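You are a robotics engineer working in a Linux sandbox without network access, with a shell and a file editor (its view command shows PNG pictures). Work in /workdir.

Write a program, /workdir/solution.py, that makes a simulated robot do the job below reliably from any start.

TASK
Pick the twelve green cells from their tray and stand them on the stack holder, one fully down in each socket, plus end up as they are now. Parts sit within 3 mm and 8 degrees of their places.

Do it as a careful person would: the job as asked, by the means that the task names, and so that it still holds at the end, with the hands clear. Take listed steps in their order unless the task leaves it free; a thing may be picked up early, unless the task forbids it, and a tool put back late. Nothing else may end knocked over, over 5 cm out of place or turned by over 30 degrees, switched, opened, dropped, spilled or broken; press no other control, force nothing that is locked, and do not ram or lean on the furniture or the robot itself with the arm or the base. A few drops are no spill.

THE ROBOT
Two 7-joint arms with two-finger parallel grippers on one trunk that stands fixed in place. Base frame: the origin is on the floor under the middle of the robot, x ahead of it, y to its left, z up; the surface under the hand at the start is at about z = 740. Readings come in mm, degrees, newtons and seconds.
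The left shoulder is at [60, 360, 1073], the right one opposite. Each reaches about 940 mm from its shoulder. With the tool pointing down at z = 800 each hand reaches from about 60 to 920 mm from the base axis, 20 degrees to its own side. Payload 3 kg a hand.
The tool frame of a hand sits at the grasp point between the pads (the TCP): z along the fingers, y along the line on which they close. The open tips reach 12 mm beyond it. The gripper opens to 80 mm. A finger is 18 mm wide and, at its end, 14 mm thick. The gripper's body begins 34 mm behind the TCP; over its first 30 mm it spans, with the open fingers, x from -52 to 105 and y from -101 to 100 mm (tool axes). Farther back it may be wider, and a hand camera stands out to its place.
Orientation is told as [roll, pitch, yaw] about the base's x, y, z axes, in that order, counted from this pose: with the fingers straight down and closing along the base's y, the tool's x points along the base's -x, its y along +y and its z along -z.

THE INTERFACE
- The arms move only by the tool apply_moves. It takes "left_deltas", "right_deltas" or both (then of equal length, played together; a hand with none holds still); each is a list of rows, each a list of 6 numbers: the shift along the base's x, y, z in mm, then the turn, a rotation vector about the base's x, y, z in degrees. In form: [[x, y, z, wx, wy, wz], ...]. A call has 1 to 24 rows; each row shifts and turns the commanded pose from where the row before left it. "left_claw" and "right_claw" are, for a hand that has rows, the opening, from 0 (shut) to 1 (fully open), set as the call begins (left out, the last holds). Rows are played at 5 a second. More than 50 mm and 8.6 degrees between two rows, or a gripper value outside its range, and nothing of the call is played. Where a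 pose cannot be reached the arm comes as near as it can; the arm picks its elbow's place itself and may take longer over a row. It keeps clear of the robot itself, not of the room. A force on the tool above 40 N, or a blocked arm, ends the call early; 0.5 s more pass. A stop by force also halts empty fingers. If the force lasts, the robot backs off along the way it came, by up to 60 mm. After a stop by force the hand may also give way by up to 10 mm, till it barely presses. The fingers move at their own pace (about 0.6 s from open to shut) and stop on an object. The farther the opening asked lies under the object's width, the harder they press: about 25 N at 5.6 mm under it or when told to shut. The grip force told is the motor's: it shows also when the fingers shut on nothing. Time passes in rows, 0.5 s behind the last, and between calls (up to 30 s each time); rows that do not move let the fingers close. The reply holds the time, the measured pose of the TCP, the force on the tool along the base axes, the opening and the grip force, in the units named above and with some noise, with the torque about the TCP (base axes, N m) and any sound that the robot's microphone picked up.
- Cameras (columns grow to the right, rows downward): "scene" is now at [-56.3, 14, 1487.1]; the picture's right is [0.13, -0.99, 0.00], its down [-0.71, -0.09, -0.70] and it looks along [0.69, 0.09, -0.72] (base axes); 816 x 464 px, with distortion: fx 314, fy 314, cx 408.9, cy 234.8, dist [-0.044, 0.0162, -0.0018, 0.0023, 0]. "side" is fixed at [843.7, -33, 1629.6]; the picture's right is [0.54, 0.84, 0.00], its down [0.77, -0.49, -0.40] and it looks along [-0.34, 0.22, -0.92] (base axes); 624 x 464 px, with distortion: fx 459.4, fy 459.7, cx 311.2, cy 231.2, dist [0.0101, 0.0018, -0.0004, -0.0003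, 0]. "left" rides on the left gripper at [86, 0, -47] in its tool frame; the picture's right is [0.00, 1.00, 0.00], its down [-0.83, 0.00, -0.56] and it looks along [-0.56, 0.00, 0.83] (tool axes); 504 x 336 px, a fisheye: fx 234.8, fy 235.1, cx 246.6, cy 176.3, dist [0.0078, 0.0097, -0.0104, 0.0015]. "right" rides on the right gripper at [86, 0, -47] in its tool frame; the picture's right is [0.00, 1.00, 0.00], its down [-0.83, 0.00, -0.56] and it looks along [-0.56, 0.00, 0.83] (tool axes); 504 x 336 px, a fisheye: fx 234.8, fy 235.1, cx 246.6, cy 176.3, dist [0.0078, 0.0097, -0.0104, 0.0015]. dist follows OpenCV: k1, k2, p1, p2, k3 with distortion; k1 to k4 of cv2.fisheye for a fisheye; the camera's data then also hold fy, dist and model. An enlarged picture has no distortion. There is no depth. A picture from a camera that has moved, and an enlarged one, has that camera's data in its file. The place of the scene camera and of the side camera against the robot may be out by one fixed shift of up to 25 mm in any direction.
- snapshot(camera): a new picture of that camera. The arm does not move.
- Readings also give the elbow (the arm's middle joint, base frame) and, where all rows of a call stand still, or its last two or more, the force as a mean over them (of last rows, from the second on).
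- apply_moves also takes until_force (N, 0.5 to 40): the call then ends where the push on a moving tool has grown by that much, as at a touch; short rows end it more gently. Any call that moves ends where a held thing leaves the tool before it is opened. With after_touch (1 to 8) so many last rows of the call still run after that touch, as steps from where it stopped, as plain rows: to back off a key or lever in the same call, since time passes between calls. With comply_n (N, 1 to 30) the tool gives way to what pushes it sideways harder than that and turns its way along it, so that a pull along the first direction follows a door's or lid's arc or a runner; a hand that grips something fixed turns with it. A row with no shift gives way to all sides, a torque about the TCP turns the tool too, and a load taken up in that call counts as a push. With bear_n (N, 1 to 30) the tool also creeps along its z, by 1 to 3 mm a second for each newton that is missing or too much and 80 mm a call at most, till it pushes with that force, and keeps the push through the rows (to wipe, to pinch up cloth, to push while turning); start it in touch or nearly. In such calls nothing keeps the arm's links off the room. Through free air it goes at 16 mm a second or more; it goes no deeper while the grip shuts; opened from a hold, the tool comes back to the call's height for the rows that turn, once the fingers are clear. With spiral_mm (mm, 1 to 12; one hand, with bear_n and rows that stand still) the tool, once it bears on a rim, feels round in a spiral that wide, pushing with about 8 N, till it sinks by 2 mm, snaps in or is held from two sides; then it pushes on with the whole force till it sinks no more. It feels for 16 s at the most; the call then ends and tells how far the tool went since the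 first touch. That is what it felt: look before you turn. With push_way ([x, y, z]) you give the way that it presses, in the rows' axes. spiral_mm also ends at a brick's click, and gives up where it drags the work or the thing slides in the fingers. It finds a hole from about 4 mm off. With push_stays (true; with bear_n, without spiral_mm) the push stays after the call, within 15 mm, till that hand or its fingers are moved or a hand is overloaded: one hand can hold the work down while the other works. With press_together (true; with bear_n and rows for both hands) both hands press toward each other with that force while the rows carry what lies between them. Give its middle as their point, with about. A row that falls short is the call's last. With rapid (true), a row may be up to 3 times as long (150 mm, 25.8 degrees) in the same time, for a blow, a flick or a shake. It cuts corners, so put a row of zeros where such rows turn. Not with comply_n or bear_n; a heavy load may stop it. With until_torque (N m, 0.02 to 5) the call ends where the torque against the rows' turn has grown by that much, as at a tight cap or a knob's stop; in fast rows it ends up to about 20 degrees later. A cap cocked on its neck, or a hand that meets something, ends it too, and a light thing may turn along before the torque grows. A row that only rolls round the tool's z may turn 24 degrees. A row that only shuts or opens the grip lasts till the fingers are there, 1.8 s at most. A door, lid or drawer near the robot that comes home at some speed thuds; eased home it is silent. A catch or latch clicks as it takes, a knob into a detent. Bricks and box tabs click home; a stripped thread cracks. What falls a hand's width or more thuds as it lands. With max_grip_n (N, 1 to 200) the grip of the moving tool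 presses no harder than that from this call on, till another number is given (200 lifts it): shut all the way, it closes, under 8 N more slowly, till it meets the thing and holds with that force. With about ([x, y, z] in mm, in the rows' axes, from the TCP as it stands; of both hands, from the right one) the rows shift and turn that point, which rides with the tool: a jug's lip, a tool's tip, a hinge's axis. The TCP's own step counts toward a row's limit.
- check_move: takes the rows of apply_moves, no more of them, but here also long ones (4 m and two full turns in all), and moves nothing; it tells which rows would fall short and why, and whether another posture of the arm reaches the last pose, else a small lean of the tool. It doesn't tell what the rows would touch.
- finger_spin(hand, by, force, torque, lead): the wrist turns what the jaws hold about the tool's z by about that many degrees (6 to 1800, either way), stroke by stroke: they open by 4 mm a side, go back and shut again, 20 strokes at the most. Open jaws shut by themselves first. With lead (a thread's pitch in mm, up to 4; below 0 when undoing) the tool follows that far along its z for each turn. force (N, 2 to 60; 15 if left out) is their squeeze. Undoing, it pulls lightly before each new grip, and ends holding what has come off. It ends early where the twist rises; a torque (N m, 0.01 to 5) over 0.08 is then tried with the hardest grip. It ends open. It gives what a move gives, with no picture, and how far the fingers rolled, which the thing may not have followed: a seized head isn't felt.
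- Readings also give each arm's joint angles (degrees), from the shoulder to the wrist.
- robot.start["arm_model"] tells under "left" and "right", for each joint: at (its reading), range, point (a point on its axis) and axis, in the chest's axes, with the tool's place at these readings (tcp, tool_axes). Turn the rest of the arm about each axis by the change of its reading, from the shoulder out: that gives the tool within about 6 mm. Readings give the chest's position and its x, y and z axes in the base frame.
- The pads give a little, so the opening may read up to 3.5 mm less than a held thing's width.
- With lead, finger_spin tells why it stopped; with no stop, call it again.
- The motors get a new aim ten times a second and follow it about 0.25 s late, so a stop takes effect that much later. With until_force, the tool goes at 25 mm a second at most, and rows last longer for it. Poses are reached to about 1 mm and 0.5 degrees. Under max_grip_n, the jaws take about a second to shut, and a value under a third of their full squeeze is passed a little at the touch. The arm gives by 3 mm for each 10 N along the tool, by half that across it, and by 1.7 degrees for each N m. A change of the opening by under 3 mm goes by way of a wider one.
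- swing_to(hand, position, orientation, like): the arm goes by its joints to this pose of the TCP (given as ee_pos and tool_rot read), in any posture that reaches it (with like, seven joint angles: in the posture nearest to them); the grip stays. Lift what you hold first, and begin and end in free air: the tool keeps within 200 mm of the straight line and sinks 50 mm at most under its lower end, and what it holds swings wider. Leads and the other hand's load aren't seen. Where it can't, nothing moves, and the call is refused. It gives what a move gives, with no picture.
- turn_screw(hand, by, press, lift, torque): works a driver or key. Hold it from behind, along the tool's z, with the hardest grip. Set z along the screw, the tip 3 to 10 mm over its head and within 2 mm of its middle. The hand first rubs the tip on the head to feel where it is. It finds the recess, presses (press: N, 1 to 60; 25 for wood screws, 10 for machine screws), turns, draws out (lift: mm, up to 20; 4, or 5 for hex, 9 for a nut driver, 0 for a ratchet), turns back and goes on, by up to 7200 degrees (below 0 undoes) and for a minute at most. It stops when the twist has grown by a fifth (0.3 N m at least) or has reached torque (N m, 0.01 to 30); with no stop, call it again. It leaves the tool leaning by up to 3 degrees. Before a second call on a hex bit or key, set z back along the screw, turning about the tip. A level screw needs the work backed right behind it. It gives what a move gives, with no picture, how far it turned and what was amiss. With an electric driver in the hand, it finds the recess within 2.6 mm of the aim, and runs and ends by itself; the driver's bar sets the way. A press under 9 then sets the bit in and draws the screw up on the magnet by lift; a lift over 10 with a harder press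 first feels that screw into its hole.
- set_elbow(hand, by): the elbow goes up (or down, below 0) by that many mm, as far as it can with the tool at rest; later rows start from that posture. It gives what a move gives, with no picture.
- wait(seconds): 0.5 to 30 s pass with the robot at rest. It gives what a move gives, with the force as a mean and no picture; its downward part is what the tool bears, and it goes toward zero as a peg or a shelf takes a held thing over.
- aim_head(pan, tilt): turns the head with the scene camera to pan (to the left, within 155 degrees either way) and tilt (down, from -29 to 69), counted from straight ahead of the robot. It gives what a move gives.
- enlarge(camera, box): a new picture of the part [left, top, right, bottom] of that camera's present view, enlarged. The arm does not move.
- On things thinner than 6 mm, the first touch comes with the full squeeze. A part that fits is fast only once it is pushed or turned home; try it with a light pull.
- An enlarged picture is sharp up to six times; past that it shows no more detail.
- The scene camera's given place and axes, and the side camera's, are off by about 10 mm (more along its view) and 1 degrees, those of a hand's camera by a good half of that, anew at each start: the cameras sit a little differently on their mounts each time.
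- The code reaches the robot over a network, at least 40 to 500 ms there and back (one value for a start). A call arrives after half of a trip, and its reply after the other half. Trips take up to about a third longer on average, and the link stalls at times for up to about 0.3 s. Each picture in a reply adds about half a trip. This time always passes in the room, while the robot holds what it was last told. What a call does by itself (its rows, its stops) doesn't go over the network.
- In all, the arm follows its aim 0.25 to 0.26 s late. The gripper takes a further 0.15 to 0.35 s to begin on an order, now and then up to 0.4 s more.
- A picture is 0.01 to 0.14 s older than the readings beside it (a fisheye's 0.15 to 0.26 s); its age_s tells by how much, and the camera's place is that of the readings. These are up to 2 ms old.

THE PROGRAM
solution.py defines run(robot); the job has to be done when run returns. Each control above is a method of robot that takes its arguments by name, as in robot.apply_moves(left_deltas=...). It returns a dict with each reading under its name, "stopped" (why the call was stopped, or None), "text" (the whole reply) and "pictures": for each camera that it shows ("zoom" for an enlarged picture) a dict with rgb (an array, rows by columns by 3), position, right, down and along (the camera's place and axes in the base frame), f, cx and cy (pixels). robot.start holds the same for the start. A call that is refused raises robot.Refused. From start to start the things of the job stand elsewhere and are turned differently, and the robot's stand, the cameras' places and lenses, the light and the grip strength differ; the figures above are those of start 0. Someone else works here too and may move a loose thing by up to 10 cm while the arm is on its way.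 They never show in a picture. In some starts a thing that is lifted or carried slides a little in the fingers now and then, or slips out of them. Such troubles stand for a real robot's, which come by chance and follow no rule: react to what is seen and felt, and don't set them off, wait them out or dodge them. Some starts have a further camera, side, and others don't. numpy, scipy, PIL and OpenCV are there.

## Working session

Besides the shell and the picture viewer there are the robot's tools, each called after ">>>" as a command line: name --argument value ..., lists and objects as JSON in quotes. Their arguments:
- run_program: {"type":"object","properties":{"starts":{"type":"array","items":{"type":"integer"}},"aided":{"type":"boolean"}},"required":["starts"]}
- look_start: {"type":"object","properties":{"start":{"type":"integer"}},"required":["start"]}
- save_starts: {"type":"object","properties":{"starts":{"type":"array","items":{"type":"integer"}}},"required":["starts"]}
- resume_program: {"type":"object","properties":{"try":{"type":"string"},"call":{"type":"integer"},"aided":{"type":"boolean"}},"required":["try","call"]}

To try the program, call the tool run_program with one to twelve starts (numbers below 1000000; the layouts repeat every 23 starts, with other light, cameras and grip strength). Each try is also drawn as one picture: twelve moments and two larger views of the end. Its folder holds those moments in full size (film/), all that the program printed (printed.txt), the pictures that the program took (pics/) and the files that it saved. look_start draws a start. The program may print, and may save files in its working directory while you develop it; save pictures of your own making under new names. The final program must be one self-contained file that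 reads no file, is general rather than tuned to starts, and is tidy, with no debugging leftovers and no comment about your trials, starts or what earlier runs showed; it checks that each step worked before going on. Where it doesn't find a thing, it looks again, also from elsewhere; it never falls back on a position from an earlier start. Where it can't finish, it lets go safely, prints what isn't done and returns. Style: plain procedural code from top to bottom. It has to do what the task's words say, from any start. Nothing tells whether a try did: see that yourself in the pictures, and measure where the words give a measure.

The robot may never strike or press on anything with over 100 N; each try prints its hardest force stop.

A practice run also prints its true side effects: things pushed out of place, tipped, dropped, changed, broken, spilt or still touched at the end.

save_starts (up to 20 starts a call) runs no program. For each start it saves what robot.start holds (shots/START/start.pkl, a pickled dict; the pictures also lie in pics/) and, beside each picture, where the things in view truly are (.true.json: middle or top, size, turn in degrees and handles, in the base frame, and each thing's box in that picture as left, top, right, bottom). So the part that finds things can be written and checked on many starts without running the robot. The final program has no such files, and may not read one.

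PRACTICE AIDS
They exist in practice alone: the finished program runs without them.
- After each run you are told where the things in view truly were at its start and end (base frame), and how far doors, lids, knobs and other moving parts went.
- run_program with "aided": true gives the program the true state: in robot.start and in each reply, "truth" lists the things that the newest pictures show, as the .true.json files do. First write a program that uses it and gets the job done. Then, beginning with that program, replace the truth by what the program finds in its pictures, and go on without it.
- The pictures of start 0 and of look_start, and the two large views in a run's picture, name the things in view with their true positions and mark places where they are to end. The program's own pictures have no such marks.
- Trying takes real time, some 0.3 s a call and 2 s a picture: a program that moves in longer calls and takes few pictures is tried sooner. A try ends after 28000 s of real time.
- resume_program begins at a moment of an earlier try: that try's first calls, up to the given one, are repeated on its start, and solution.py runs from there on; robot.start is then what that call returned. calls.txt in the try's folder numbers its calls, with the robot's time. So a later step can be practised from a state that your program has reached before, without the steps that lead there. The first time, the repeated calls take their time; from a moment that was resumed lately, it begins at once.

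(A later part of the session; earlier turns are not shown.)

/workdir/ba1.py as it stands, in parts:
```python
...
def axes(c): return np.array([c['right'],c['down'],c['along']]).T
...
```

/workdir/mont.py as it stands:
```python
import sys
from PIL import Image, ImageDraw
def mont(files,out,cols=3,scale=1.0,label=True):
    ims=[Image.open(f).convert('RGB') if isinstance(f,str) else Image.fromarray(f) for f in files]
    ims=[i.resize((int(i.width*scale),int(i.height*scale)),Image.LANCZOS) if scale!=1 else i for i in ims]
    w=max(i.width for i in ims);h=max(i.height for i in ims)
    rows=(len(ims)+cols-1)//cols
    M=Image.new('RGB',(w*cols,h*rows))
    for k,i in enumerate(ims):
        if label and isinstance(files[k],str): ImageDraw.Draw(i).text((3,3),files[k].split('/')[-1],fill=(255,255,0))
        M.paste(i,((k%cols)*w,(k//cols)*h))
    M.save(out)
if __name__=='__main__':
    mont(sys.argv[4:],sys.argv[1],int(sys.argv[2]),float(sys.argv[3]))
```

>>> run_program --starts '[16]' --aided true

```text
start 16: the program ran to its end; ended at 56 s after 34 calls; force stops 0; side effects: none; picture: runs/009_start16/film.png
truly, at the start (base frame, mm): battery cell middle [827.0, -133.0, 772.0], turned 22.0 degrees; battery cell middle [847.0, -23.0, 772.0], turned -38.0 degrees; battery cell middle [496.0, -148.0, 772.0], turned 52.0 degrees; battery cell middle [555.0, 124.0, 772.0], turned -102.0 degrees; battery cell middle [593.0, -152.0, 749.0], turned 151.0 degrees; battery cell middle [788.0, 141.0, 772.0], turned 126.0 degrees; battery cell middle [738.0, 177.0, 772.0], turned 18.0 degrees; battery cell middle [649.0, 129.0, 772.0], turned 154.0 degrees; battery cell middle [578.0, 4.0, 772.0], turned -124.0 degrees; battery cell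 middle [604.0, 156.0, 772.0], turned -63.0 degrees; battery cell middle [556.0, -113.0, 772.0], turned -32.0 degrees; battery cell middle [571.0, 64.0, 772.0], turned 150.0 degrees; suction cup middle [718.0, -419.0, 770.0], turned -90.0 degrees; suction cup middle [718.0, -520.0, 830.0], turned -90.0 degrees; cell tray middle [688.0, -9.0, 752.0], turned -90.0 degrees; suction cup middle [718.0, -541.0, 830.0], turned -90.0 degrees
truly, at the end (base frame, mm): battery cell middle [827.0, -133.0, 772.0], turned 22.0 degrees; battery cell middle [847.0, -23.0, 772.0], turned -38.0 degrees; battery cell middle [496.0, -148.0, 772.0], turned 52.0 degrees; battery cell middle [555.0, 124.0, 772.0], turned -102.0 degrees; battery cell middle [593.0, -152.0, 749.0], turned 151.0 degrees; battery cell middle [788.0, 141.0, 772.0], turned 126.0 degrees; battery cell middle [738.0, 177.0, 772.0], turned 18.0 degrees; battery cell middle [649.0, 129.0, 772.0], turned 154.0 degrees; battery cell middle [578.0, 4.0, 772.0], turned -124.0 degrees; battery cell middle [604.0, 156.0, 772.0], turned -63.0 degrees; battery cell middle [556.0, -113.0, 772.0], turned -32.0 degrees; battery cell middle [571.0, 64.0, 772.0], turned 150.0 degrees; cell tray middle [688.0, -9.0, 752.0], turned -90.0 degrees; suction cup middle [718.0, -419.0, 770.0], turned -90.0 degrees
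ol_rot: [0.0, 0.0, 0.1]
left_wrist_force: [0.7, 0.2, 0.5]
left_mean force: [0.27, 0.33, -0.09]
left_ft_torque: [0.04, 0.03, 0.0]
left_width: 80.1
left_finger_force: 0.0
left_joint angles: [-5.5, -33.0, -13.5, 153.0, -8.5, 59.5, -12.6]
left_elbow: [-44.9, 368.4, 1382.3]
right_ee_pos: [432.5, -329.2, 899.9]
right_tool_rot: [0.3, 71.6, 0.2]
right_wrist_force: [0.8, -1.4, 0.6]
right_mean force: [-0.05, -0.01, -0.04]
right_ft_torque: [-0.01, -0.01, 0.0]
right_width: 36.5
right_finger_force: 0.1
right_joint angles: [-3.3, 32.2, 6.7, 109.4, 1.2, 110.1, 4.5]
right_elbow: [296.3, -367.9, 1296.9]
right joints allow a turn about the tool's z of: [180.0, -270.0]
chest position: [-0.1, 0.0, 1073.2]
chest axes: [[1.0, 0.0, 0.0], [0.0, 1.0, 0.0], [0.0, 0.0, 1.0]]
head pan, tilt: [-5.2, 45.4]
go right [ 430 -330  800] (0, 72, 0) -> [430.1, -331.1, 799.4] [0.4, 72.1, 0.3] F [-0.15, 0.25, -0.15] w 36.5 0.2 None t 37.6
time_s: 37.6
left_ee_pos: [400.5, 481.3, 1050.2]
left_tool_rot: [0.0, 0.0, 0.0]
left_wrist_force: [-0.2, -0.1, 0.1]
left_mean force: [0.26, 0.27, 0.15]
left_ft_torque: [-0.04, -0.03, 0.0]
left_width: 80.1
left_finger_force: 0.0
left_joint angles: [-5.5, -33.0, -13.5, 153.0, -8.5, 59.5, -12.6]
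left_elbow: [-44.9, 368.4, 1382.3]
right_ee_pos: [430.1, -331.1, 799.4]
right_tool_rot: [0.4, 72.1, 0.3]
right_wrist_force: [0.1, -0.3, 0.9]
right_mean force: [-0.15, 0.25, -0.15]
right_ft_torque: [0.0, 0.0, 0.0]
right_width: 36.5
right_finger_force: 0.2
right_joint angles: [-2.7, 44.7, 5.8, 106.1, 0.1, 101.4, 4.2]
right_elbow: [342.4, -365.8, 1240.4]
right joints allow a turn about the tool's z of: [170.0, -260.0]
chest position: [-0.2, 0.0, 1073.2]
chest axes: [[1.0, 0.0, 0.0], [0.0, 1.0, 0.0], [0.0, 0.0, 1.0]]
head pan, tilt: [-5.2, 45.4]
go right [ 430 -330  900] (0, 72, 0) -> [429.1, -330.8, 899.7] [-1.1, 72.1, -1.1] F [-0.29, -0.06, 0.78] w 36.5 0.1 None t 39.6
go right [560 -50 950] (0, 0, 0) -> [561.1, -46.5, 950.3] [0.0, 0.1, 0.3] F [0.3, 0.62, 0.2] w 36.5 0.0 None t 42.7
go left [ 560  330 1000] (0, 0, -90) -> [560.7, 329.0, 1001.4] [0.1, 0.0, -90.2] F [0.23, -0.3, -0.04] w 80.1 0.1 None t 46.1
go right [560 -50 950] (0, 0, 90) -> [559.6, -51.4, 950.2] [0.0, -0.2, 89.8] F [-0.01, -0.09, 0.12] w 36.5 0.0 None t 49.5
go left [ 560  280 1000] (0, -60, -90) -> [558.9, 280.3, 998.2] [0.3, -60.0, -90.5] F [0.08, -0.33, -0.1] w 80.1 0.0 None t 52.2
go right [560 -50 950] (0, 0, 0) -> [559.6, -50.3, 949.9] [-0.1, 0.0, 0.0] F [-0.22, -0.18, -0.29] w 36.5 0.0 None t 55.8
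```

```bash
cd /workdir; D=$(ls -d runs/*|tail -1); cut -c1-400 $D/printed.txt | grep -v '^left_\|^chest\|^head'; ls $D/pics | grep png | tr '\n' ' '; python3 mont.py pics/m.png 4 0.75 $D/pics/*zoom.png $(ls $D/pics/*scene.png $D/pics/*side.png $D/pics/*left.png| grep -v 000_)
```

```text
go left [ 400  480 1050] (0, 0, 0) -> [400.3, 481.6, 1050.2] [0.0, 0.0, 0.1] F [-0.34, 0.9, -0.08] w 80.1 0.1 None t 2.7
go right [ 593 -152  880] (0, 0, 61) -> [593.1, -152.6, 879.5] [0.1, -0.1, 61.0] F [0.26, 0.1, -0.62] w 36.5 0.0 None t 5.3
go right [ 593 -152  880] (0, 0, -30) -> [593.6, -152.5, 880.2] [0.1, 0.0, -29.8] F [-0.14, 0.04, 0.07] w 36.5 0.1 None t 9.2
go right [ 593 -152  880] (0, 0, 150) -> [593.0, -151.7, 880.2] [0.0, 0.1, 150.0] F [-0.22, 0.11, -0.01] w 36.5 0.0 None t 15.9
go right [ 593 -152  880] (0, 0, 200) -> [593.5, -151.6, 879.9] [-0.1, -0.1, -160.3] F [-0.16, 0.22, 0.07] w 36.5 0.0 None t 18.8
go right [ 593 -152  880] (0, 0, 225) -> [592.3, -152.1, 879.4] [0.0, 0.0, -134.8] F [-0.28, 0.06, 0.04] w 36.5 0.1 None t 20.6
go right [ 593 -152  900] (0, 0, 100) -> [592.7, -153.0, 900.6] [0.0, 0.1, 99.8] F [-0.04, -0.12, -0.16] w 36.5 0.1 None t 25.3
go right [ 500 -330  900] (0, 0, 0) -> [498.8, -329.8, 901.1] [-0.2, 0.1, 0.1] F [-0.55, -0.2, 0.0] w 36.5 0.0 None t 28.9
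{'stopped': None, 'text': 'every row is in reach', 'every row is in reach': '', 'truth': [{'name': 'battery cell', 'centre': [827.0, -133.0, 772.0], 'size': [18.0, 18.0, 65.0], 'yaw': 22.0, 'tilt': 0, 'foot_top_z': [740.0, 805.0]}, {'name': 'battery cell', 'centre': [847.0, -23.0, 772.0], 'size': [18.0, 18.0, 65.0], 'yaw': -38.0, 'tilt': 0, 'foot_top_z': [740.0, 805.0]}, {'name': 'battery cell', '
{'stopped': None, 'text': 'right hand would fall short: row 1, 2 (row 1: the arm is stretched; short by 134.0 mm and 0.0 degrees; no clear posture reaches the last pose from here)', 'right hand would fall short': 'row 1, 2 (row 1: the arm is stretched; short by 134.0 mm and 0.0 degrees; no clear posture reaches the last pose from here)', 'truth': [{'name': 'battery cell', 'centre': [827.0, -133.0,
{'stopped': None, 'text': 'right hand would fall short: row 1 (row 1: joint 2, 7 at its end (1 is at the shoulder); short by 2.0 mm and 3.0 degrees; another posture of the arm reaches the last pose)', 'right hand would fall short': 'row 1 (row 1: joint 2, 7 at its end (1 is at the shoulder); short by 2.0 mm and 3.0 degrees; another posture of the arm reaches the last pose)', 'truth': [{'name': 'ba
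go right [ 430 -330  900] (0, 72, 0) -> [432.5, -329.2, 899.9] [0.3, 71.6, 0.2] F [-0.05, -0.01, -0.04] w 36.5 0.1 None t 32.1
time_s: 32.1
right_ee_pos: [432.5, -329.2, 899.9]
right_tool_rot: [0.3, 71.6, 0.2]
right_wrist_force: [0.8, -1.4, 0.6]
right_mean force: [-0.05, -0.01, -0.04]
right_ft_torque: [-0.01, -0.01, 0.0]
right_width: 36.5
right_finger_force: 0.1
right_joint angles: [-3.3, 32.2, 6.7, 109.4, 1.2, 110.1, 4.5]
right_elbow: [296.3, -367.9, 1296.9]
right joints allow a turn about the tool's z of: [180.0, -270.0]
go right [ 430 -330  800] (0, 72, 0) -> [430.1, -331.1, 799.4] [0.4, 72.1, 0.3] F [-0.15, 0.25, -0.15] w 36.5 0.2 None t 37.6
time_s: 37.6
right_ee_pos: [430.1, -331.1, 799.4]
right_tool_rot: [0.4, 72.1, 0.3]
right_wrist_force: [0.1, -0.3, 0.9]
right_mean force: [-0.15, 0.25, -0.15]
right_ft_torque: [0.0, 0.0, 0.0]
right_width: 36.5
right_finger_force: 0.2
right_joint angles: [-2.7, 44.7, 5.8, 106.1, 0.1, 101.4, 4.2]
right_elbow: [342.4, -365.8, 1240.4]
right joints allow a turn about the tool's z of: [170.0, -260.0]
go right [ 430 -330  900] (0, 72, 0) -> [429.1, -330.8, 899.7] [-1.1, 72.1, -1.1] F [-0.29, -0.06, 0.78] w 36.5 0.1 None t 39.6
go right [560 -50 950] (0, 0, 0) -> [561.1, -46.5, 950.3] [0.0, 0.1, 0.3] F [0.3, 0.62, 0.2] w 36.5 0.0 None t 42.7
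go left [ 560  330 1000] (0, 0, -90) -> [560.7, 329.0, 1001.4] [0.1, 0.0, -90.2] F [0.23, -0.3, -0.04] w 80.1 0.1 None t 46.1
go right [560 -50 950] (0, 0, 90) -> [559.6, -51.4, 950.2] [0.0, -0.2, 89.8] F [-0.01, -0.09, 0.12] w 36.5 0.0 None t 49.5
go left [ 560  280 1000] (0, -60, -90) -> [558.9, 280.3, 998.2] [0.3, -60.0, -90.5] F [0.08, -0.33, -0.1] w 80.1 0.0 None t 52.2
go right [560 -50 950] (0, 0, 0) -> [559.6, -50.3, 949.9] [-0.1, 0.0, 0.0] F [-0.22, -0.18, -0.29] w 36.5 0.0 None t 55.8
000_left.png 000_right.png 000_scene.png 000_side.png 004_right.png 005_zoom.png 007_right.png 008_zoom.png 012_right.png 013_zoom.png 017_right.png 018_zoom.png 026_scene.png 027_side.png 030_scene.png 031_side.png 039_left.png 041_left.png 
```

View /workdir/pics/m.png

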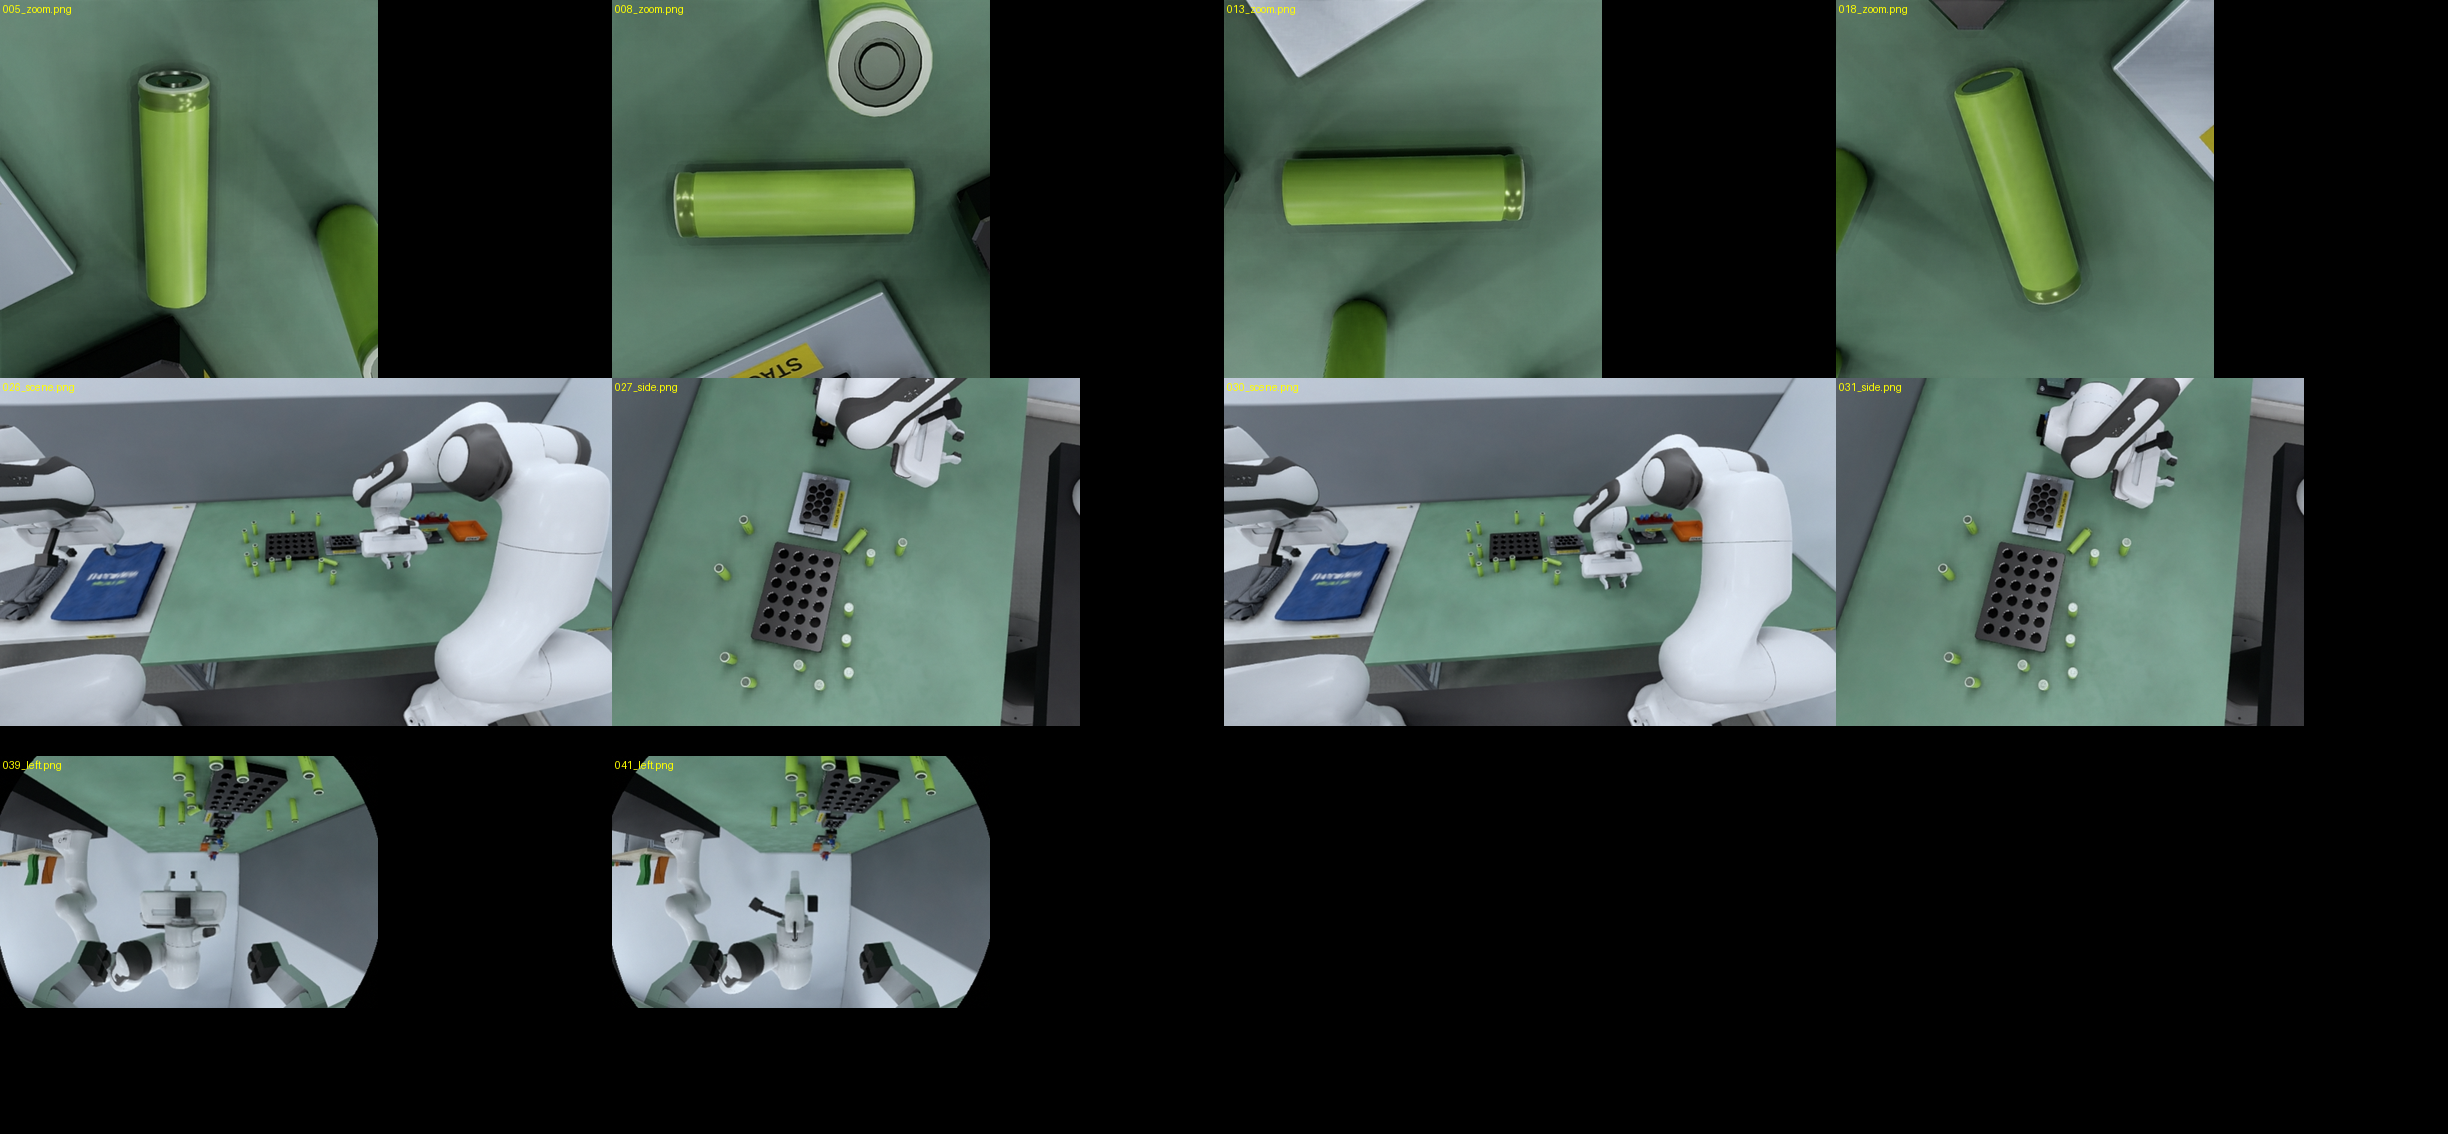

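```bash
mkdir -p /workdir/src; cd /workdir; cat > src/a_head.py <<'E'
"""Stand the twelve green cells, plus end up, in the sockets of the stack holder.

The sockets lie so close together that no finger fits between two cells. Each
cell is therefore held by its top few millimetres, felt into its socket and let
go just before the fingertips meet its neighbours. Cells that the inserting
hand cannot take from straight above (far away, or lying) are first stood on a
free spot of the table. Lengths are in mm, angles in degrees, forces in N.
"""
from types import SimpleNamespace

import cv2
import numpy as np
from scipy.ndimage import gaussian_filter1d, map_coordinates
from scipy.optimize import least_squares
from scipy.spatial.transform import Rotation

# The parts.
CELL_RADIUS = 9.0
CELL_LENGTH = 65.0
SOCKET_RADIUS = 9.5
SOCKET_DEPTH = 14.0
HOLDER_HEIGHT = 30.0
SOCKETS = np.array([[18.0 * row, 20.5 * (place - (1.75 if row == 0 else 1.25)), 0.0]
                    for row in (-1, 0, 1) for place in range(4)])
TABLE_GUESS = 740.0

# The robot.
SIDE = {"left": 1, "right": -1}
TOOL_DOWN = np.diag([-1.0, 1.0, -1.0])
UP = np.array([0.0, 0.0, 1.0])
TIP = 12.3
FULL_OPENING = 80.0
E
cat > src/b_camera.py <<'E'


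# ---------------------------------------------------------------- geometry

def unit(vector):
    return vector / np.linalg.norm(vector, axis=-1, keepdims=True)


def heading(angle):
    """Level unit vectors at these angles from the base's x."""
    angle = np.radians(angle)
    return np.stack([np.cos(angle), np.sin(angle), 0 * angle], -1)


def bearing(vector):
    return np.degrees(np.arctan2(vector[1], vector[0]))


def gap(a, b):
    """Distance as seen from above."""
    return np.linalg.norm(np.asarray(a)[..., :2] - np.asarray(b)[..., :2], axis=-1)


def tool_axes(angles):
    return Rotation.from_euler("xyz", angles, degrees=True).as_matrix() @ TOOL_DOWN


def socket_places(holder):
    """Middles of the socket mouths, for a holder given as x, y, z, yaw."""
    return holder[:3] + Rotation.from_euler("z", holder[3], degrees=True).apply(SOCKETS)


# ---------------------------------------------------------------- pictures

def make_view(picture, hand, position, angles):
    """A hand camera's picture, its colour cues and the tool pose it was taken from."""
    rgb = np.asarray(picture["rgb"], np.float32)
    red, green, blue = cv2.split(cv2.GaussianBlur(rgb, (0, 0), 0.6) + 8)
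    yellowness, redness = 1 - blue / green, red / green
    greenish = (redness < 0.88) & (yellowness < 0.35) & (green > 50)
    mat = [np.median(cue[greenish]) if greenish.mean() > 0.03 else usual
           for cue, usual in ((yellowness, 0.15), (redness, 0.75))]
    return SimpleNamespace(
        hand=hand, tcp=np.array(position), axes=tool_axes(angles),
        focal=np.array([picture["f"], picture.get("fy", picture["f"])]),
        centre=np.array([picture["cx"], picture["cy"]]),
        fisheye=picture["dist"] if picture.get("model") == "fisheye" else None,
        light=np.log(green), white=np.log(blue),
        lime=np.clip((yellowness - mat[0] - 0.08) / 0.25, 0, 1) * (redness < 1.33 * mat[1]),
        bare=(abs(yellowness - mat[0]) < 0.13) & (abs(redness - mat[1]) < 0.1) & (green > 40))


def place_camera(view, mount):
    """Give a view its camera's place and axes, from the camera's mount on the tool."""
    view.eye = view.tcp + view.axes @ mount[0]
    view.look = view.axes @ mount[1]
    return view


def fisheye_stretch(view, angle):
    return 1 + sum(k * angle ** (2 * n + 2) for n, k in enumerate(view.fisheye))


def project(view, points):
    local = (points - view.eye) @ view.look
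    if view.fisheye is None:
        flat = local[..., :2] / np.maximum(local[..., 2:], 1e-3)
    else:
        radius = np.linalg.norm(local[..., :2], axis=-1, keepdims=True) + 1e-9
        angle = np.minimum(np.arctan2(radius, local[..., 2:]), 1.4)
        flat = local[..., :2] / radius * angle * fisheye_stretch(view, angle)
    return view.centre + view.focal * flat


def sample(view, image, points, outside=np.nan):
    """Values of one of the view's cue images where these points of the room show."""
    pixels = project(view, points)
    return map_coordinates(np.asarray(image, np.float32), [pixels[..., 1], pixels[..., 0]],
                           order=1, cval=outside)


def level_grid(middle, half, step, z):
    """Points of a level square; the first index runs along x, the second along y."""
    span = np.arange(-half, half + step / 2, step)
    x, y = np.meshgrid(middle[0] + span, middle[1] + span, indexing="ij")
    return np.dstack([x, y, np.full_like(x, z)])


def in_clear_view(view, points, slant=50):
    """Which points show well: not too slanted, off the picture's edge, not behind a finger."""
    ray = points - view.eye
    along_tool = ray @ view.axes
    pixels = project(view, points)
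    size = np.array(view.light.shape[::-1])
    return ((gap(points, view.eye) < -ray[..., 2] * np.tan(np.radians(slant)))
            & (-along_tool[..., 0] < 1.05 * along_tool[..., 2])
            & (abs(pixels - size / 2) < size / 2 - 22).all(-1))


def find_edges(view, image, starts, ways, reach, least):
    """Sharpest fall of a cue along short lines through starts.

    Gives the sight lines to the edges, in the camera's axes, and which lines had one."""
    steps = np.linspace(-reach, reach, 61)
    profile = sample(view, image, starts[:, None] + steps[:, None] * ways[:, None])
    seen = np.isfinite(profile).all(1)
    spacing = steps[1] - steps[0]
    fall = -gaussian_filter1d(np.nan_to_num(profile), 0.3 / spacing, axis=1, order=1) / spacing
    best = fall[:, 1:-1].argmax(1) + 1
    before, peak, after = (fall[np.arange(len(best)), best + k] for k in (-1, 0, 1))
    found = seen & (peak > least) & (peak >= before) & (peak >= after)
    offset = steps[best] + spacing * (after - before) / (2 * (2 * peak - before - after) + 1e-9)
    edges = starts + offset[:, None] * ways
    return unit((edges[found] - view.eye) @ view.look), found


def off_centre(view, sights, centre, normal):
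    """How far from a circle's centre sight lines meet the circle's plane."""
    rays = sights @ view.look.T
    length = ((centre - view.eye) @ normal) / (rays @ normal)
    return np.linalg.norm(view.eye + rays * length[:, None] - centre, axis=1)
E
cat > src/c_holder.py <<'E'


# ---------------------------------------------------------------- seeing the holder

def match_holder(view, middle, half, step, z, yaws):
    """Best match of the socket pattern near a place: its score and x, y, z, yaw."""
    grid = level_grid(middle, half, step, z)
    image = np.exp(sample(view, view.light, grid, outside=4.5) / 2)
    patch = level_grid((0, 0), 54, step, 0)
    rim = len(patch) // 2
    best = (-1.0, None)
    for yaw in yaws:
        holes = gap(patch[:, :, None], socket_places(np.array([0, 0, 0, yaw]))).min(2)
        face = (abs(patch @ heading(yaw)) < 30) & (abs(patch @ heading(yaw + 90)) < 48)
        pattern = np.clip((holes - SOCKET_RADIUS) / 3 + 0.5, 0, 1)
        pattern = (face * (pattern - pattern[face].mean())).astype(np.float32)
        weight = (face / face.sum()).astype(np.float32)
        mean, square, product = (cv2.matchTemplate(a, b, cv2.TM_CCORR) for a, b in
                                 ((image, weight), (image ** 2, weight), (image, pattern)))
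        spread = np.sqrt(np.maximum(square - mean ** 2, 0) + 0.3)
        score = product / (spread * face.sum() * pattern[face].std())
        i, j = np.unravel_index(score.argmax(), score.shape)
        if score[i, j] > best[0]:
            best = (score[i, j], np.r_[grid[i + rim, j + rim], yaw])
    return best


def socket_edges(view, holder, reach):
    """Sight lines to the rims of the sockets, and the socket that each belongs to."""
    index = np.repeat(np.arange(len(SOCKETS)), 24)
    ways = heading(np.arange(len(index)) * 15.0)
    starts = socket_places(holder)[index] + SOCKET_RADIUS * ways
    sights, found = find_edges(view, -view.light, starts, ways, reach, 0.4)
    return sights, index[found]


def shifted_mount(mount, change):
    turn = Rotation.from_rotvec(change[3:6], degrees=True).as_matrix()
    return mount[0] + change[:3], turn @ mount[1]


def fit_mount(views, mount, holder, holder_known):
    """Fit the camera's mount, and the holder's pose unless known, to the socket rims.

    Gives both and the share of all rim points that agree with them."""
    def unpack(x):
        return shifted_mount(mount, x), holder + x[6:10]

    def misfit(x):
        trial_mount, trial_holder = unpack(x)
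        places = socket_places(trial_holder)
        errors = [off_centre(place_camera(view, trial_mount), sights, places[index], UP)
                  - SOCKET_RADIUS - x[10] for view, (sights, index) in zip(views, edges)]
        return np.concatenate(errors + [x * stiffness])

    stiffness = np.array([0.01] * 3 + [0.1] * 3 + [100 if holder_known else 0.001] * 4 + [1])
    edges = [socket_edges(place_camera(view, mount), view.holder, 3.0) for view in views]
    x = np.zeros(11)
    for loss, scale in (("soft_l1", 1.0), ("cauchy", 0.2), ("cauchy", 0.2)):
        x = least_squares(misfit, x, loss=loss, f_scale=scale).x
        new_mount, new_holder = unpack(x)
        edges = [socket_edges(place_camera(view, new_mount), new_holder, 1.5) for view in views]
    agreeing = np.sum(abs(misfit(x)[:-len(x)]) < 0.5) / (len(views) * len(SOCKETS) * 24)
    return new_mount, new_holder, agreeing
E
cat > src/d_cells.py <<'E'


# ---------------------------------------------------------------- seeing the cells

def make_cell(top, axis=UP):
    """A cell: the middle of its plus end, and the unit vector from minus to plus."""
    return SimpleNamespace(top=np.array(top, float), axis=np.array(axis, float), tries=0)


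def middle_of(cell):
    return cell.top - cell.axis * CELL_LENGTH / 2


def is_standing(cell):
    return cell.axis[2] > 0.9


def cross_axes(axis):
    first = unit(np.cross(axis, UP if abs(axis[2]) < 0.7 else heading(0)))
    return first, np.cross(axis, first)


def circle_ways(axis, count):
    """Unit vectors all round an axis."""
    return heading(np.arange(count) * 360 / count)[:, :2] @ np.array(cross_axes(axis))


def outline_mask(view, cells, margin):
    """The pixels that these cells cover."""
    mask = np.zeros(view.light.shape, np.uint8)
    for cell in cells:
        ring = circle_ways(cell.axis, 16) * (CELL_RADIUS + margin)
        ends = [cell.top + cell.axis * margin + ring,
                cell.top - cell.axis * (CELL_LENGTH + margin) + ring]
        pixels = project(view, np.vstack(ends)).clip(-2000, 2000).round().astype(np.int32)
        cv2.fillConvexPoly(mask, cv2.convexHull(pixels), 1)
    return mask


def flank_lime(view, top):
    """How green the side of a cell standing under this top looks, or None if it can't show."""
    toward = bearing(view.eye - top)
    if gap(view.eye, top) < 14 + 0.06 * (view.eye[2] - top[2]):
        return None
    ways = heading(toward + np.array([-25.0, 0.0, 25.0]))
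    points = top + CELL_RADIUS * ways[:, None] - np.linspace(18, 42, 5)[:, None] * UP
    shown = sample(view, view.lime, points)
    return np.nanmean(shown) if np.isfinite(shown).any() else None


def find_standing(view, table):
    """Standing cells, found by the white ring on their plus end and their green side."""
    z = table + CELL_LENGTH
    half = min(1.5 * (view.eye[2] - z), 360)
    grid = level_grid(view.eye, round(half), 1.0, z)
    image = sample(view, view.white, grid, outside=0.0)
    rises = []
    for way in heading(np.arange(12) * 30.0):
        ring, beyond = (cv2.warpAffine(image, np.float32([[1, 0, -r * way[1]], [0, 1, -r * way[0]]]),
                                       image.shape) for r in (7.8, 12.0))
        rises.append(np.clip(ring - beyond, -0.3, 0.4))
    score = np.mean(rises, 0) - 0.5 * np.std(rises, 0)
    peaks = (score == cv2.dilate(score, np.ones((15, 15)))) & (score > 0.1)
    cells = []
    for i, j in sorted(np.argwhere(peaks), key=lambda at: -score[at[0], at[1]]):
        top = grid[i, j]
        if not in_clear_view(view, top, 56) or any(gap(top, cell.top) < 16 for cell in cells):
            continue
        lime = flank_lime(view, top)
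        if score[i, j] > 0.25 if lime is None else lime > 0.4:
            cells.append(make_cell(top))
    return cells


def lying_pattern(patch, angle):
    """Weights that add up green on a lying cell and take off green around it."""
    along, across = abs(patch @ heading(angle)), abs(patch @ heading(angle + 90))
    inside = np.clip(np.minimum(CELL_LENGTH / 2 - along, CELL_RADIUS - across) / 2 + 0.5, 0, 1)
    around = (along < CELL_LENGTH / 2 + 8) & (across < CELL_RADIUS + 8)
    return ((inside - 0.3 * around * (1 - inside)) / inside.sum()).astype(np.float32)


def find_lying(view, table, standing):
    """Lying cells, found in the green that no standing cell explains; either end may be plus."""
    z = table + CELL_RADIUS
    grid = level_grid(view.eye, round(min(1.5 * (view.eye[2] - z), 440)), 2.0, z)
    image = sample(view, view.lime * (1 - outline_mask(view, standing, 2.5)), grid, outside=0.0)
    patch = level_grid((0, 0), 46, 2.0, 0)
    angles = np.arange(0, 180, 7.5)
    cells = []
    while cv2.blur(image, (7, 7)).max() > 0.5:
        scores = np.array([cv2.filter2D(image, -1, lying_pattern(patch, a)) for a in angles])
        k, i, j = np.unravel_index(scores.argmax(), scores.shape)
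        if scores[k, i, j] < 0.4:
            break
        middle, axis = grid[i, j], heading(angles[k])
        image[(abs((grid - middle) @ axis) < 42)
              & (abs((grid - middle) @ np.cross(UP, axis)) < 13)] = 0
        if in_clear_view(view, middle, 48):
            cells.append(make_cell(middle + axis * CELL_LENGTH / 2, axis))
    return cells
E
cat > load.py <<'E'
import glob,pickle,json,numpy as np
np.set_printoptions(suppress=True,precision=2,linewidth=170)
exec(''.join(open(f).read() for f in sorted(glob.glob('/workdir/src/[a-y]_*.py'))))
def start_view(st,h):
    c=st['pictures'][h];v=make_view(c,h,st[h+'_ee_pos'],st[h+'_tool_rot'])
    m=(v.axes.T@(c['position']-v.tcp),v.axes.T@np.array([c['right'],c['down'],c['along']]).T)
    return place_camera(v,m),m
def truth(s):
    th={}
    for f in glob.glob(f'/workdir/shots/{s}/pics/*.true.json'):
        for t in json.load(open(f))['things']: th[(t['name'],tuple(t['centre']))]=t
    return list(th.values())
E
cat > t2.py <<'E'
exec(open('load.py').read())
import time
tot=miss=fp=0
for s in sorted(int(p.split('/')[1]) for p in glob.glob('shots/*')):
    st=pickle.load(open(f'shots/{s}/start.pkl','rb'));T=truth(s)
    C=np.array([t['centre'] for t in T if t['name']=='battery cell'])
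    ref=[np.array(t['centre'])+([0,-210,0] if t['name']=='cell tray' else [-30,200,0]) for t in T if t['name']=='cell tray' or (t['name']=='suction cup' and t['centre'][2]==770)]
    for h in SIDE:
        v,m=start_view(st,h)
        t0=time.time();sc,H=match_holder(v,v.eye+[150,0,0],360,2.0,770,np.arange(0,360,10));t1=time.time()
        S=find_standing(v,740);t2=time.time();L=find_lying(v,740,S);t3=time.time()
        vis=[c for c in C if c[2]>760 and in_clear_view(v,c+[0,0,33])]
        ms=[c[:2] for c in vis if not any(gap(c,k.top)<22 for k in S)]
        f=[k.top[:2] for k in S if gap(C,k.top).min()>22]
        tot+=len(vis);miss+=len(ms);fp+=len(f)
        he=gap(H,ref[0]) if ref else -1
        if ms or f or L or (he>25 and (sc>.5 or in_clear_view(v,ref[0]))) or s<3: print(s,h,'holder %.2f err %.0f yaw %d'%(sc,he,H[3]),in_clear_view(v,ref[0]) if ref else '','n',len(S),'miss',ms,'fp',f,'lying',[(middle_of(k)[:2],bearing(k.axis).round()) for k in L],'t %.1f %.1f %.1f'%(t1-t0,t2-t1,t3-t2))
print(tot,miss,fp)
E
python3 t2.py
```

```text
0 left holder 0.42 err 271 yaw 130 False n 6 miss [array([722., 342.])] fp [] lying [(array([732.8, 335.3]), np.float64(165.0))] t 0.4 0.5 1.9
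0 right holder 0.80 err 18 yaw 0 True n 6 miss [] fp [] lying [] t 0.3 0.3 1.1
1 left holder 0.49 err 18 yaw 180 False n 4 miss [array([684.,  89.]), array([ 592., -221.])] fp [] lying [(array([ 611.3, -252.8]), np.float64(128.0)), (array([711.3,  91.2]), np.float64(7.0))] t 0.3 0.4 1.6
1 right holder 0.80 err 6 yaw 0 False n 5 miss [] fp [] lying [] t 0.3 0.3 1.0
2 left holder 0.44 err 39 yaw 250 False n 7 miss [array([ 540., -114.])] fp [] lying [(array([ 543.7, -137.4]), np.float64(112.0))] t 0.3 0.2 2.5
2 right holder 0.80 err 13 yaw 0 True n 5 miss [] fp [] lying [] t 0.3 0.3 0.9
4 left holder 0.45 err 45 yaw 250 False n 8 miss [] fp [] lying [(array([768.4, 234.1]), np.float64(0.0))] t 0.3 0.3 1.5
4 right holder 0.80 err 5 yaw 0 True n 6 miss [array([514.,  86.]), array([474., 142.]), array([593., 177.])] fp [array([ 713.4, -534. ])] lying [(array([600.4, 190. ]), np.float64(68.0)), (array([ 820.4, -146. ]), np.float64(7.0)), (array([516.4,  90. ]), np.float64(75.0))] t 0.3 0.2 1.4
5 left holder 0.42 err 177 yaw 270 False n 9 miss [] fp [array([634.4, -74.9])] lying [] t 0.3 0.3 1.0
5 right holder 0.90 err 9 yaw 0 True n 7 miss [array([823., -95.])] fp [array([ 699.7, -504.6])] lying [(array([830.7, -98.6]), np.float64(7.0))] t 0.3 0.2 2.0
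6 left holder 0.42 err 288 yaw 180 False n 5 miss [array([ 546., -127.])] fp [] lying [(array([ 548.5, -158.4]), np.float64(105.0))] t 0.3 0.3 1.7
6 right holder 0.89 err 8 yaw 0 True n 5 miss [] fp [] lying [(array([ 831.9, -184.4]), np.float64(7.0)), (array([817.9, -88.4]), np.float64(23.0))] t 0.3 0.3 2.7
7 right holder 0.84 err 4 yaw 0 True n 7 miss [array([ 862., -211.]), array([774.,  30.])] fp [array([ 699.1, -599.2])] lying [(array([ 876.1, -207.2]), np.float64(7.0)), (array([790.1,  50.8]), np.float64(53.0)), (array([ 798.1, -585.2]), np.float64(90.0))] t 0.4 0.3 2.4
8 left holder 0.79 err 13 yaw 0 False n 6 miss [] fp [] lying [(array([721.8, 111.8]), np.float64(150.0))] t 0.4 0.4 1.8
9 left holder 0.48 err 567 yaw 100 False n 5 miss [] fp [] lying [(array([699.4, 149.3]), np.float64(0.0))] t 0.3 0.3 2.2
9 right holder 0.85 err 10 yaw 0 True n 5 miss [array([525., 109.])] fp [] lying [(array([534.1, 146.6]), np.float64(68.0))] t 0.4 0.4 2.5
10 left holder 0.41 err 208 yaw 180 False n 6 miss [array([463., -74.])] fp [] lying [(array([451.2, -99.4]), np.float64(90.0))] t 0.3 0.3 2.2
10 right holder 0.87 err 4 yaw 0 True n 5 miss [] fp [] lying [(array([ 720.9, -521.1]), np.float64(90.0))] t 0.3 0.3 2.0
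11 left holder 0.41 err 635 yaw 10 False n 7 miss [array([743.,  97.])] fp [] lying [(array([803.6,  18.8]), np.float64(165.0)), (array([755.6,  88.8]), np.float64(0.0))] t 0.3 0.3 1.6
11 right holder 0.81 err 3 yaw 0 True n 4 miss [array([518., -93.])] fp [] lying [(array([492.2, -25.6]), np.float64(82.0)), (array([520.2, -79.6]), np.float64(75.0)), (array([ 740.2, -665.6]), np.float64(90.0))] t 0.3 0.3 1.3
12 left holder 0.42 err 295 yaw 180 False n 7 miss [array([815., 234.])] fp [] lying [(array([842.8, 227.7]), np.float64(158.0))] t 0.3 0.3 1.3
14 right holder 0.85 err 9 yaw 0 True n 8 miss [array([770.,  37.])] fp [] lying [(array([793.2,  57.5]), np.float64(30.0))] t 0.3 0.3 2.0
15 right holder 0.77 err 11 yaw 0 True n 6 miss [] fp [array([ 588.4, -126.7])] lying [] t 0.3 0.3 1.6
16 left holder 0.43 err 282 yaw 180 False n 7 miss [] fp [array([591.2, -27.4]), array([663.2,  98.6])] lying [] t 0.3 0.3 2.0
16 right holder 0.87 err 5 yaw 0 True n 4 miss [array([ 827., -133.]), array([847., -23.]), array([649., 129.])] fp [] lying [(array([653.5, 144.6]), np.float64(75.0)), (array([ 593.5, -153.4]), np.float64(60.0)), (array([861.5, -17.4]), np.float64(38.0)), (array([605.5, 170.6]), np.float64(82.0)), (array([ 837.5, -133.4]), np.float64(23.0))] t 0.3 0.3 3.1
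18 left holder 0.48 err 746 yaw 180 False n 6 miss [] fp [] lying [(array([846.4, 205.5]), np.float64(158.0)), (array([542.4, -40.5]), np.float64(98.0))] t 0.3 0.3 1.8
18 right holder 0.85 err 7 yaw 0 True n 5 miss [] fp [array([668.2,  16.4])] lying [] t 0.3 0.3 2.7
19 left holder 0.52 err 39 yaw 180 False n 7 miss [] fp [] lying [(array([721.6, 128.4]), np.float64(7.0))] t 0.3 0.3 1.6
19 right holder 0.86 err 2 yaw 0 False n 7 miss [] fp [array([ 591.1, -161.5])] lying [] t 0.3 0.3 1.3
20 left holder 0.38 err 195 yaw 270 False n 7 miss [] fp [array([ 599. , -162.1])] lying [(array([788. , 153.9]), np.float64(172.0))] t 0.3 0.4 1.1
20 right holder 0.78 err 11 yaw 0 True n 4 miss [] fp [array([457.8, -45.7])] lying [] t 0.3 0.3 1.6
21 left holder 0.36 err 282 yaw 180 True n 7 miss [array([860., -19.])] fp [] lying [(array([894.2,  45.5]), np.float64(158.0)), (array([880.2, -38.5]), np.float64(150.0))] t 0.4 0.4 1.6
22 left holder 0.41 err 297 yaw 180 False n 6 miss [] fp [] lying [(array([800.2, 174.5]), np.float64(172.0))] t 0.3 0.4 2.2
22 right holder 0.86 err 7 yaw 0 True n 6 miss [array([502.,  23.])] fp [] lying [(array([ 731.3, -602.5]), np.float64(90.0)), (array([509.3,  43.5]), np.float64(75.0))] t 0.3 0.3 1.2
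23 right holder 0.86 err 5 yaw 0 True n 6 miss [] fp [array([ 697.1, -367. ]), array([ 697.1, -393. ])] lying [(array([ 802.1, -436. ]), np.float64(105.0))] t 0.3 0.3 1.4
24 left holder 0.49 err 30 yaw 180 False n 5 miss [] fp [] lying [(array([704.5,  91.3]), np.float64(7.0))] t 0.3 0.3 1.8
25 left holder 0.80 err 8 yaw 0 True n 9 miss [array([800.,  97.]), array([798., -81.])] fp [] lying [(array([815.2, -83.3]), np.float64(150.0)), (array([815.2, 102.7]), np.float64(0.0))] t 0.3 0.3 1.0
25 right holder 0.82 err 9 yaw 0 True n 4 miss [] fp [] lying [(array([ 730.9, -556.3]), np.float64(90.0))] t 0.3 0.2 1.5
26 left holder 0.46 err 266 yaw 240 False n 9 miss [] fp [array([ 581.9, -152.5])] lying [] t 0.3 0.3 1.5
26 right holder 0.77 err 11 yaw 0 False n 5 miss [] fp [] lying [(array([ 619.3, -231. ]), np.float64(15.0))] t 0.3 0.3 1.5
27 left holder 0.45 err 580 yaw 230 False n 8 miss [] fp [array([619.5, 164.5])] lying [] t 0.3 0.3 1.1
27 right holder 0.82 err 4 yaw 0 True n 6 miss [array([474., 142.])] fp [] lying [] t 0.3 0.3 1.1
30 left holder 0.45 err 227 yaw 230 False n 4 miss [] fp [] lying [(array([733.3, 151.8]), np.float64(172.0))] t 0.3 0.3 1.7
31 right holder 0.83 err 3 yaw 0 True n 5 miss [array([812.,  56.]), array([497.,   8.])] fp [] lying [(array([829.6,  76.4]), np.float64(45.0)), (array([491.6,  10.4]), np.float64(105.0)), (array([ 715.6, -465.6]), np.float64(90.0))] t 0.3 0.3 2.1
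32 left holder 0.43 err 363 yaw 310 True n 7 miss [array([ 516., -208.]), array([851.,  -3.])] fp [] lying [(array([ 779.4, -171.2]), np.float64(128.0)), (array([855.4,  -3.2]), np.float64(150.0))] t 0.3 0.3 1.0
32 right holder 0.83 err 5 yaw 0 True n 5 miss [] fp [] lying [(array([ 787., -162.]), np.float64(23.0))] t 0.3 0.3 2.0
33 right holder 0.85 err 6 yaw 0 True n 2 miss [array([ 808., -131.])] fp [] lying [(array([ 828.9, -130.1]), np.float64(23.0)), (array([ 720.9, -534.1]), np.float64(90.0))] t 0.3 0.3 2.3
34 right holder 0.81 err 5 yaw 0 False n 5 miss [] fp [] lying [(array([ 661.6, -175.6]), np.float64(23.0))] t 0.3 0.3 1.5
35 left holder 0.44 err 568 yaw 230 False n 5 miss [] fp [] lying [(array([615.4,  16.4]), np.float64(98.0))] t 0.3 0.3 2.0
38 left holder 0.41 err 147 yaw 90 False n 8 miss [array([830.,   0.])] fp [] lying [(array([846.5, -12.7]), np.float64(150.0))] t 0.3 0.3 1.6
39 left holder 0.45 err 779 yaw 90 False n 8 miss [] fp [array([656.1, 101.1]), array([576.1,  36.1])] lying [] t 0.4 0.5 2.4
39 right holder 0.88 err 5 yaw 0 True n 5 miss [array([ 827., -133.])] fp [array([ 612.9, -127.9])] lying [(array([ 843.9, -129.9]), np.float64(23.0)), (array([ 591.9, -159.9]), np.float64(68.0))] t 0.3 0.3 2.8
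40 right holder 0.81 err 5 yaw 0 True n 3 miss [] fp [] lying [(array([ 729.6, -475.7]), np.float64(90.0))] t 0.3 0.3 2.5
41 left holder 0.46 err 616 yaw 230 False n 7 miss [] fp [array([667.6,  44. ])] lying [] t 0.3 0.3 1.8
41 right holder 0.80 err 10 yaw 0 True n 5 miss [] fp [] lying [(array([ 711.6, -467.7]), np.float64(90.0)), (array([ 799.6, -413.7]), np.float64(112.0))] t 0.3 0.3 2.7
42 left holder 0.57 err 28 yaw 180 True n 8 miss [array([829., -24.]), array([ 562., -319.])] fp [] lying [(array([ 560. , -342.6]), np.float64(90.0)), (array([840. , -28.6]), np.float64(165.0))] t 0.4 0.4 1.2
62 left holder 0.41 err 294 yaw 170 False n 7 miss [] fp [] lying [(array([809.9, 137.3]), np.float64(165.0))] t 0.3 0.3 1.8
62 right holder 0.80 err 2 yaw 0 True n 4 miss [] fp [] lying [(array([ 595.6, -148.7]), np.float64(60.0))] t 0.3 0.4 2.8
85 left holder 0.42 err 310 yaw 270 False n 7 miss [array([788., 141.])] fp [] lying [(array([ 499. , -155.9]), np.float64(90.0)), (array([805. , 142.1]), np.float64(165.0)), (array([ 597. , -139.9]), np.float64(68.0))] t 0.3 0.3 1.5
85 right holder 0.79 err 4 yaw 0 True n 4 miss [] fp [] lying [(array([563.1, 131.2]), np.float64(68.0)), (array([ 597.1, -152.8]), np.float64(60.0))] t 0.3 0.3 3.2
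487 35 19
```

```bash
cd /workdir; cat > t3.py <<'E'
exec(open('load.py').read())
from mont import mont
ims=[]
for s,h,xy in[(5,'left',(634,-75)),(15,'right',(588,-127)),(16,'left',(591,-27)),(16,'left',(663,99)),(18,'right',(668,16)),(19,'right',(591,-161)),(20,'right',(458,-46)),(23,'right',(697,-367)),(39,'right',(613,-128)),(4,'right',(713,-534)),
 (0,'left',(722,342)),(1,'left',(684,89)),(4,'right',(514,86)),(5,'right',(823,-95)),(7,'right',(862,-211)),(16,'right',(827,-133)),(25,'left',(800,97)),(31,'right',(497,8)),(42,'left',(829,-24)),(21,'left',(860,-19))]:
    st=pickle.load(open(f'shots/{s}/start.pkl','rb'));v,m=start_view(st,h)
    u=project(v,np.array([*xy,805.])).round().astype(int)
    rgb=np.pad(st['pictures'][h]['rgb'],((30,30),(30,30),(0,0)))[u[1]:u[1]+60,u[0]:u[0]+60]
    li=np.pad((v.lime*255).astype(np.uint8),30)[u[1]:u[1]+60,u[0]:u[0]+60]
    im=cv2.resize(np.vstack([rgb,np.dstack([li]*3)]),None,fx=3,fy=3,interpolation=cv2.INTER_CUBIC);cv2.circle(im,(90,90),2,(255,0,0),-1);ims.append(im)
mont(ims,'pics/m.png',10)
E
python3 t3.py
```

```text
(no output)
```

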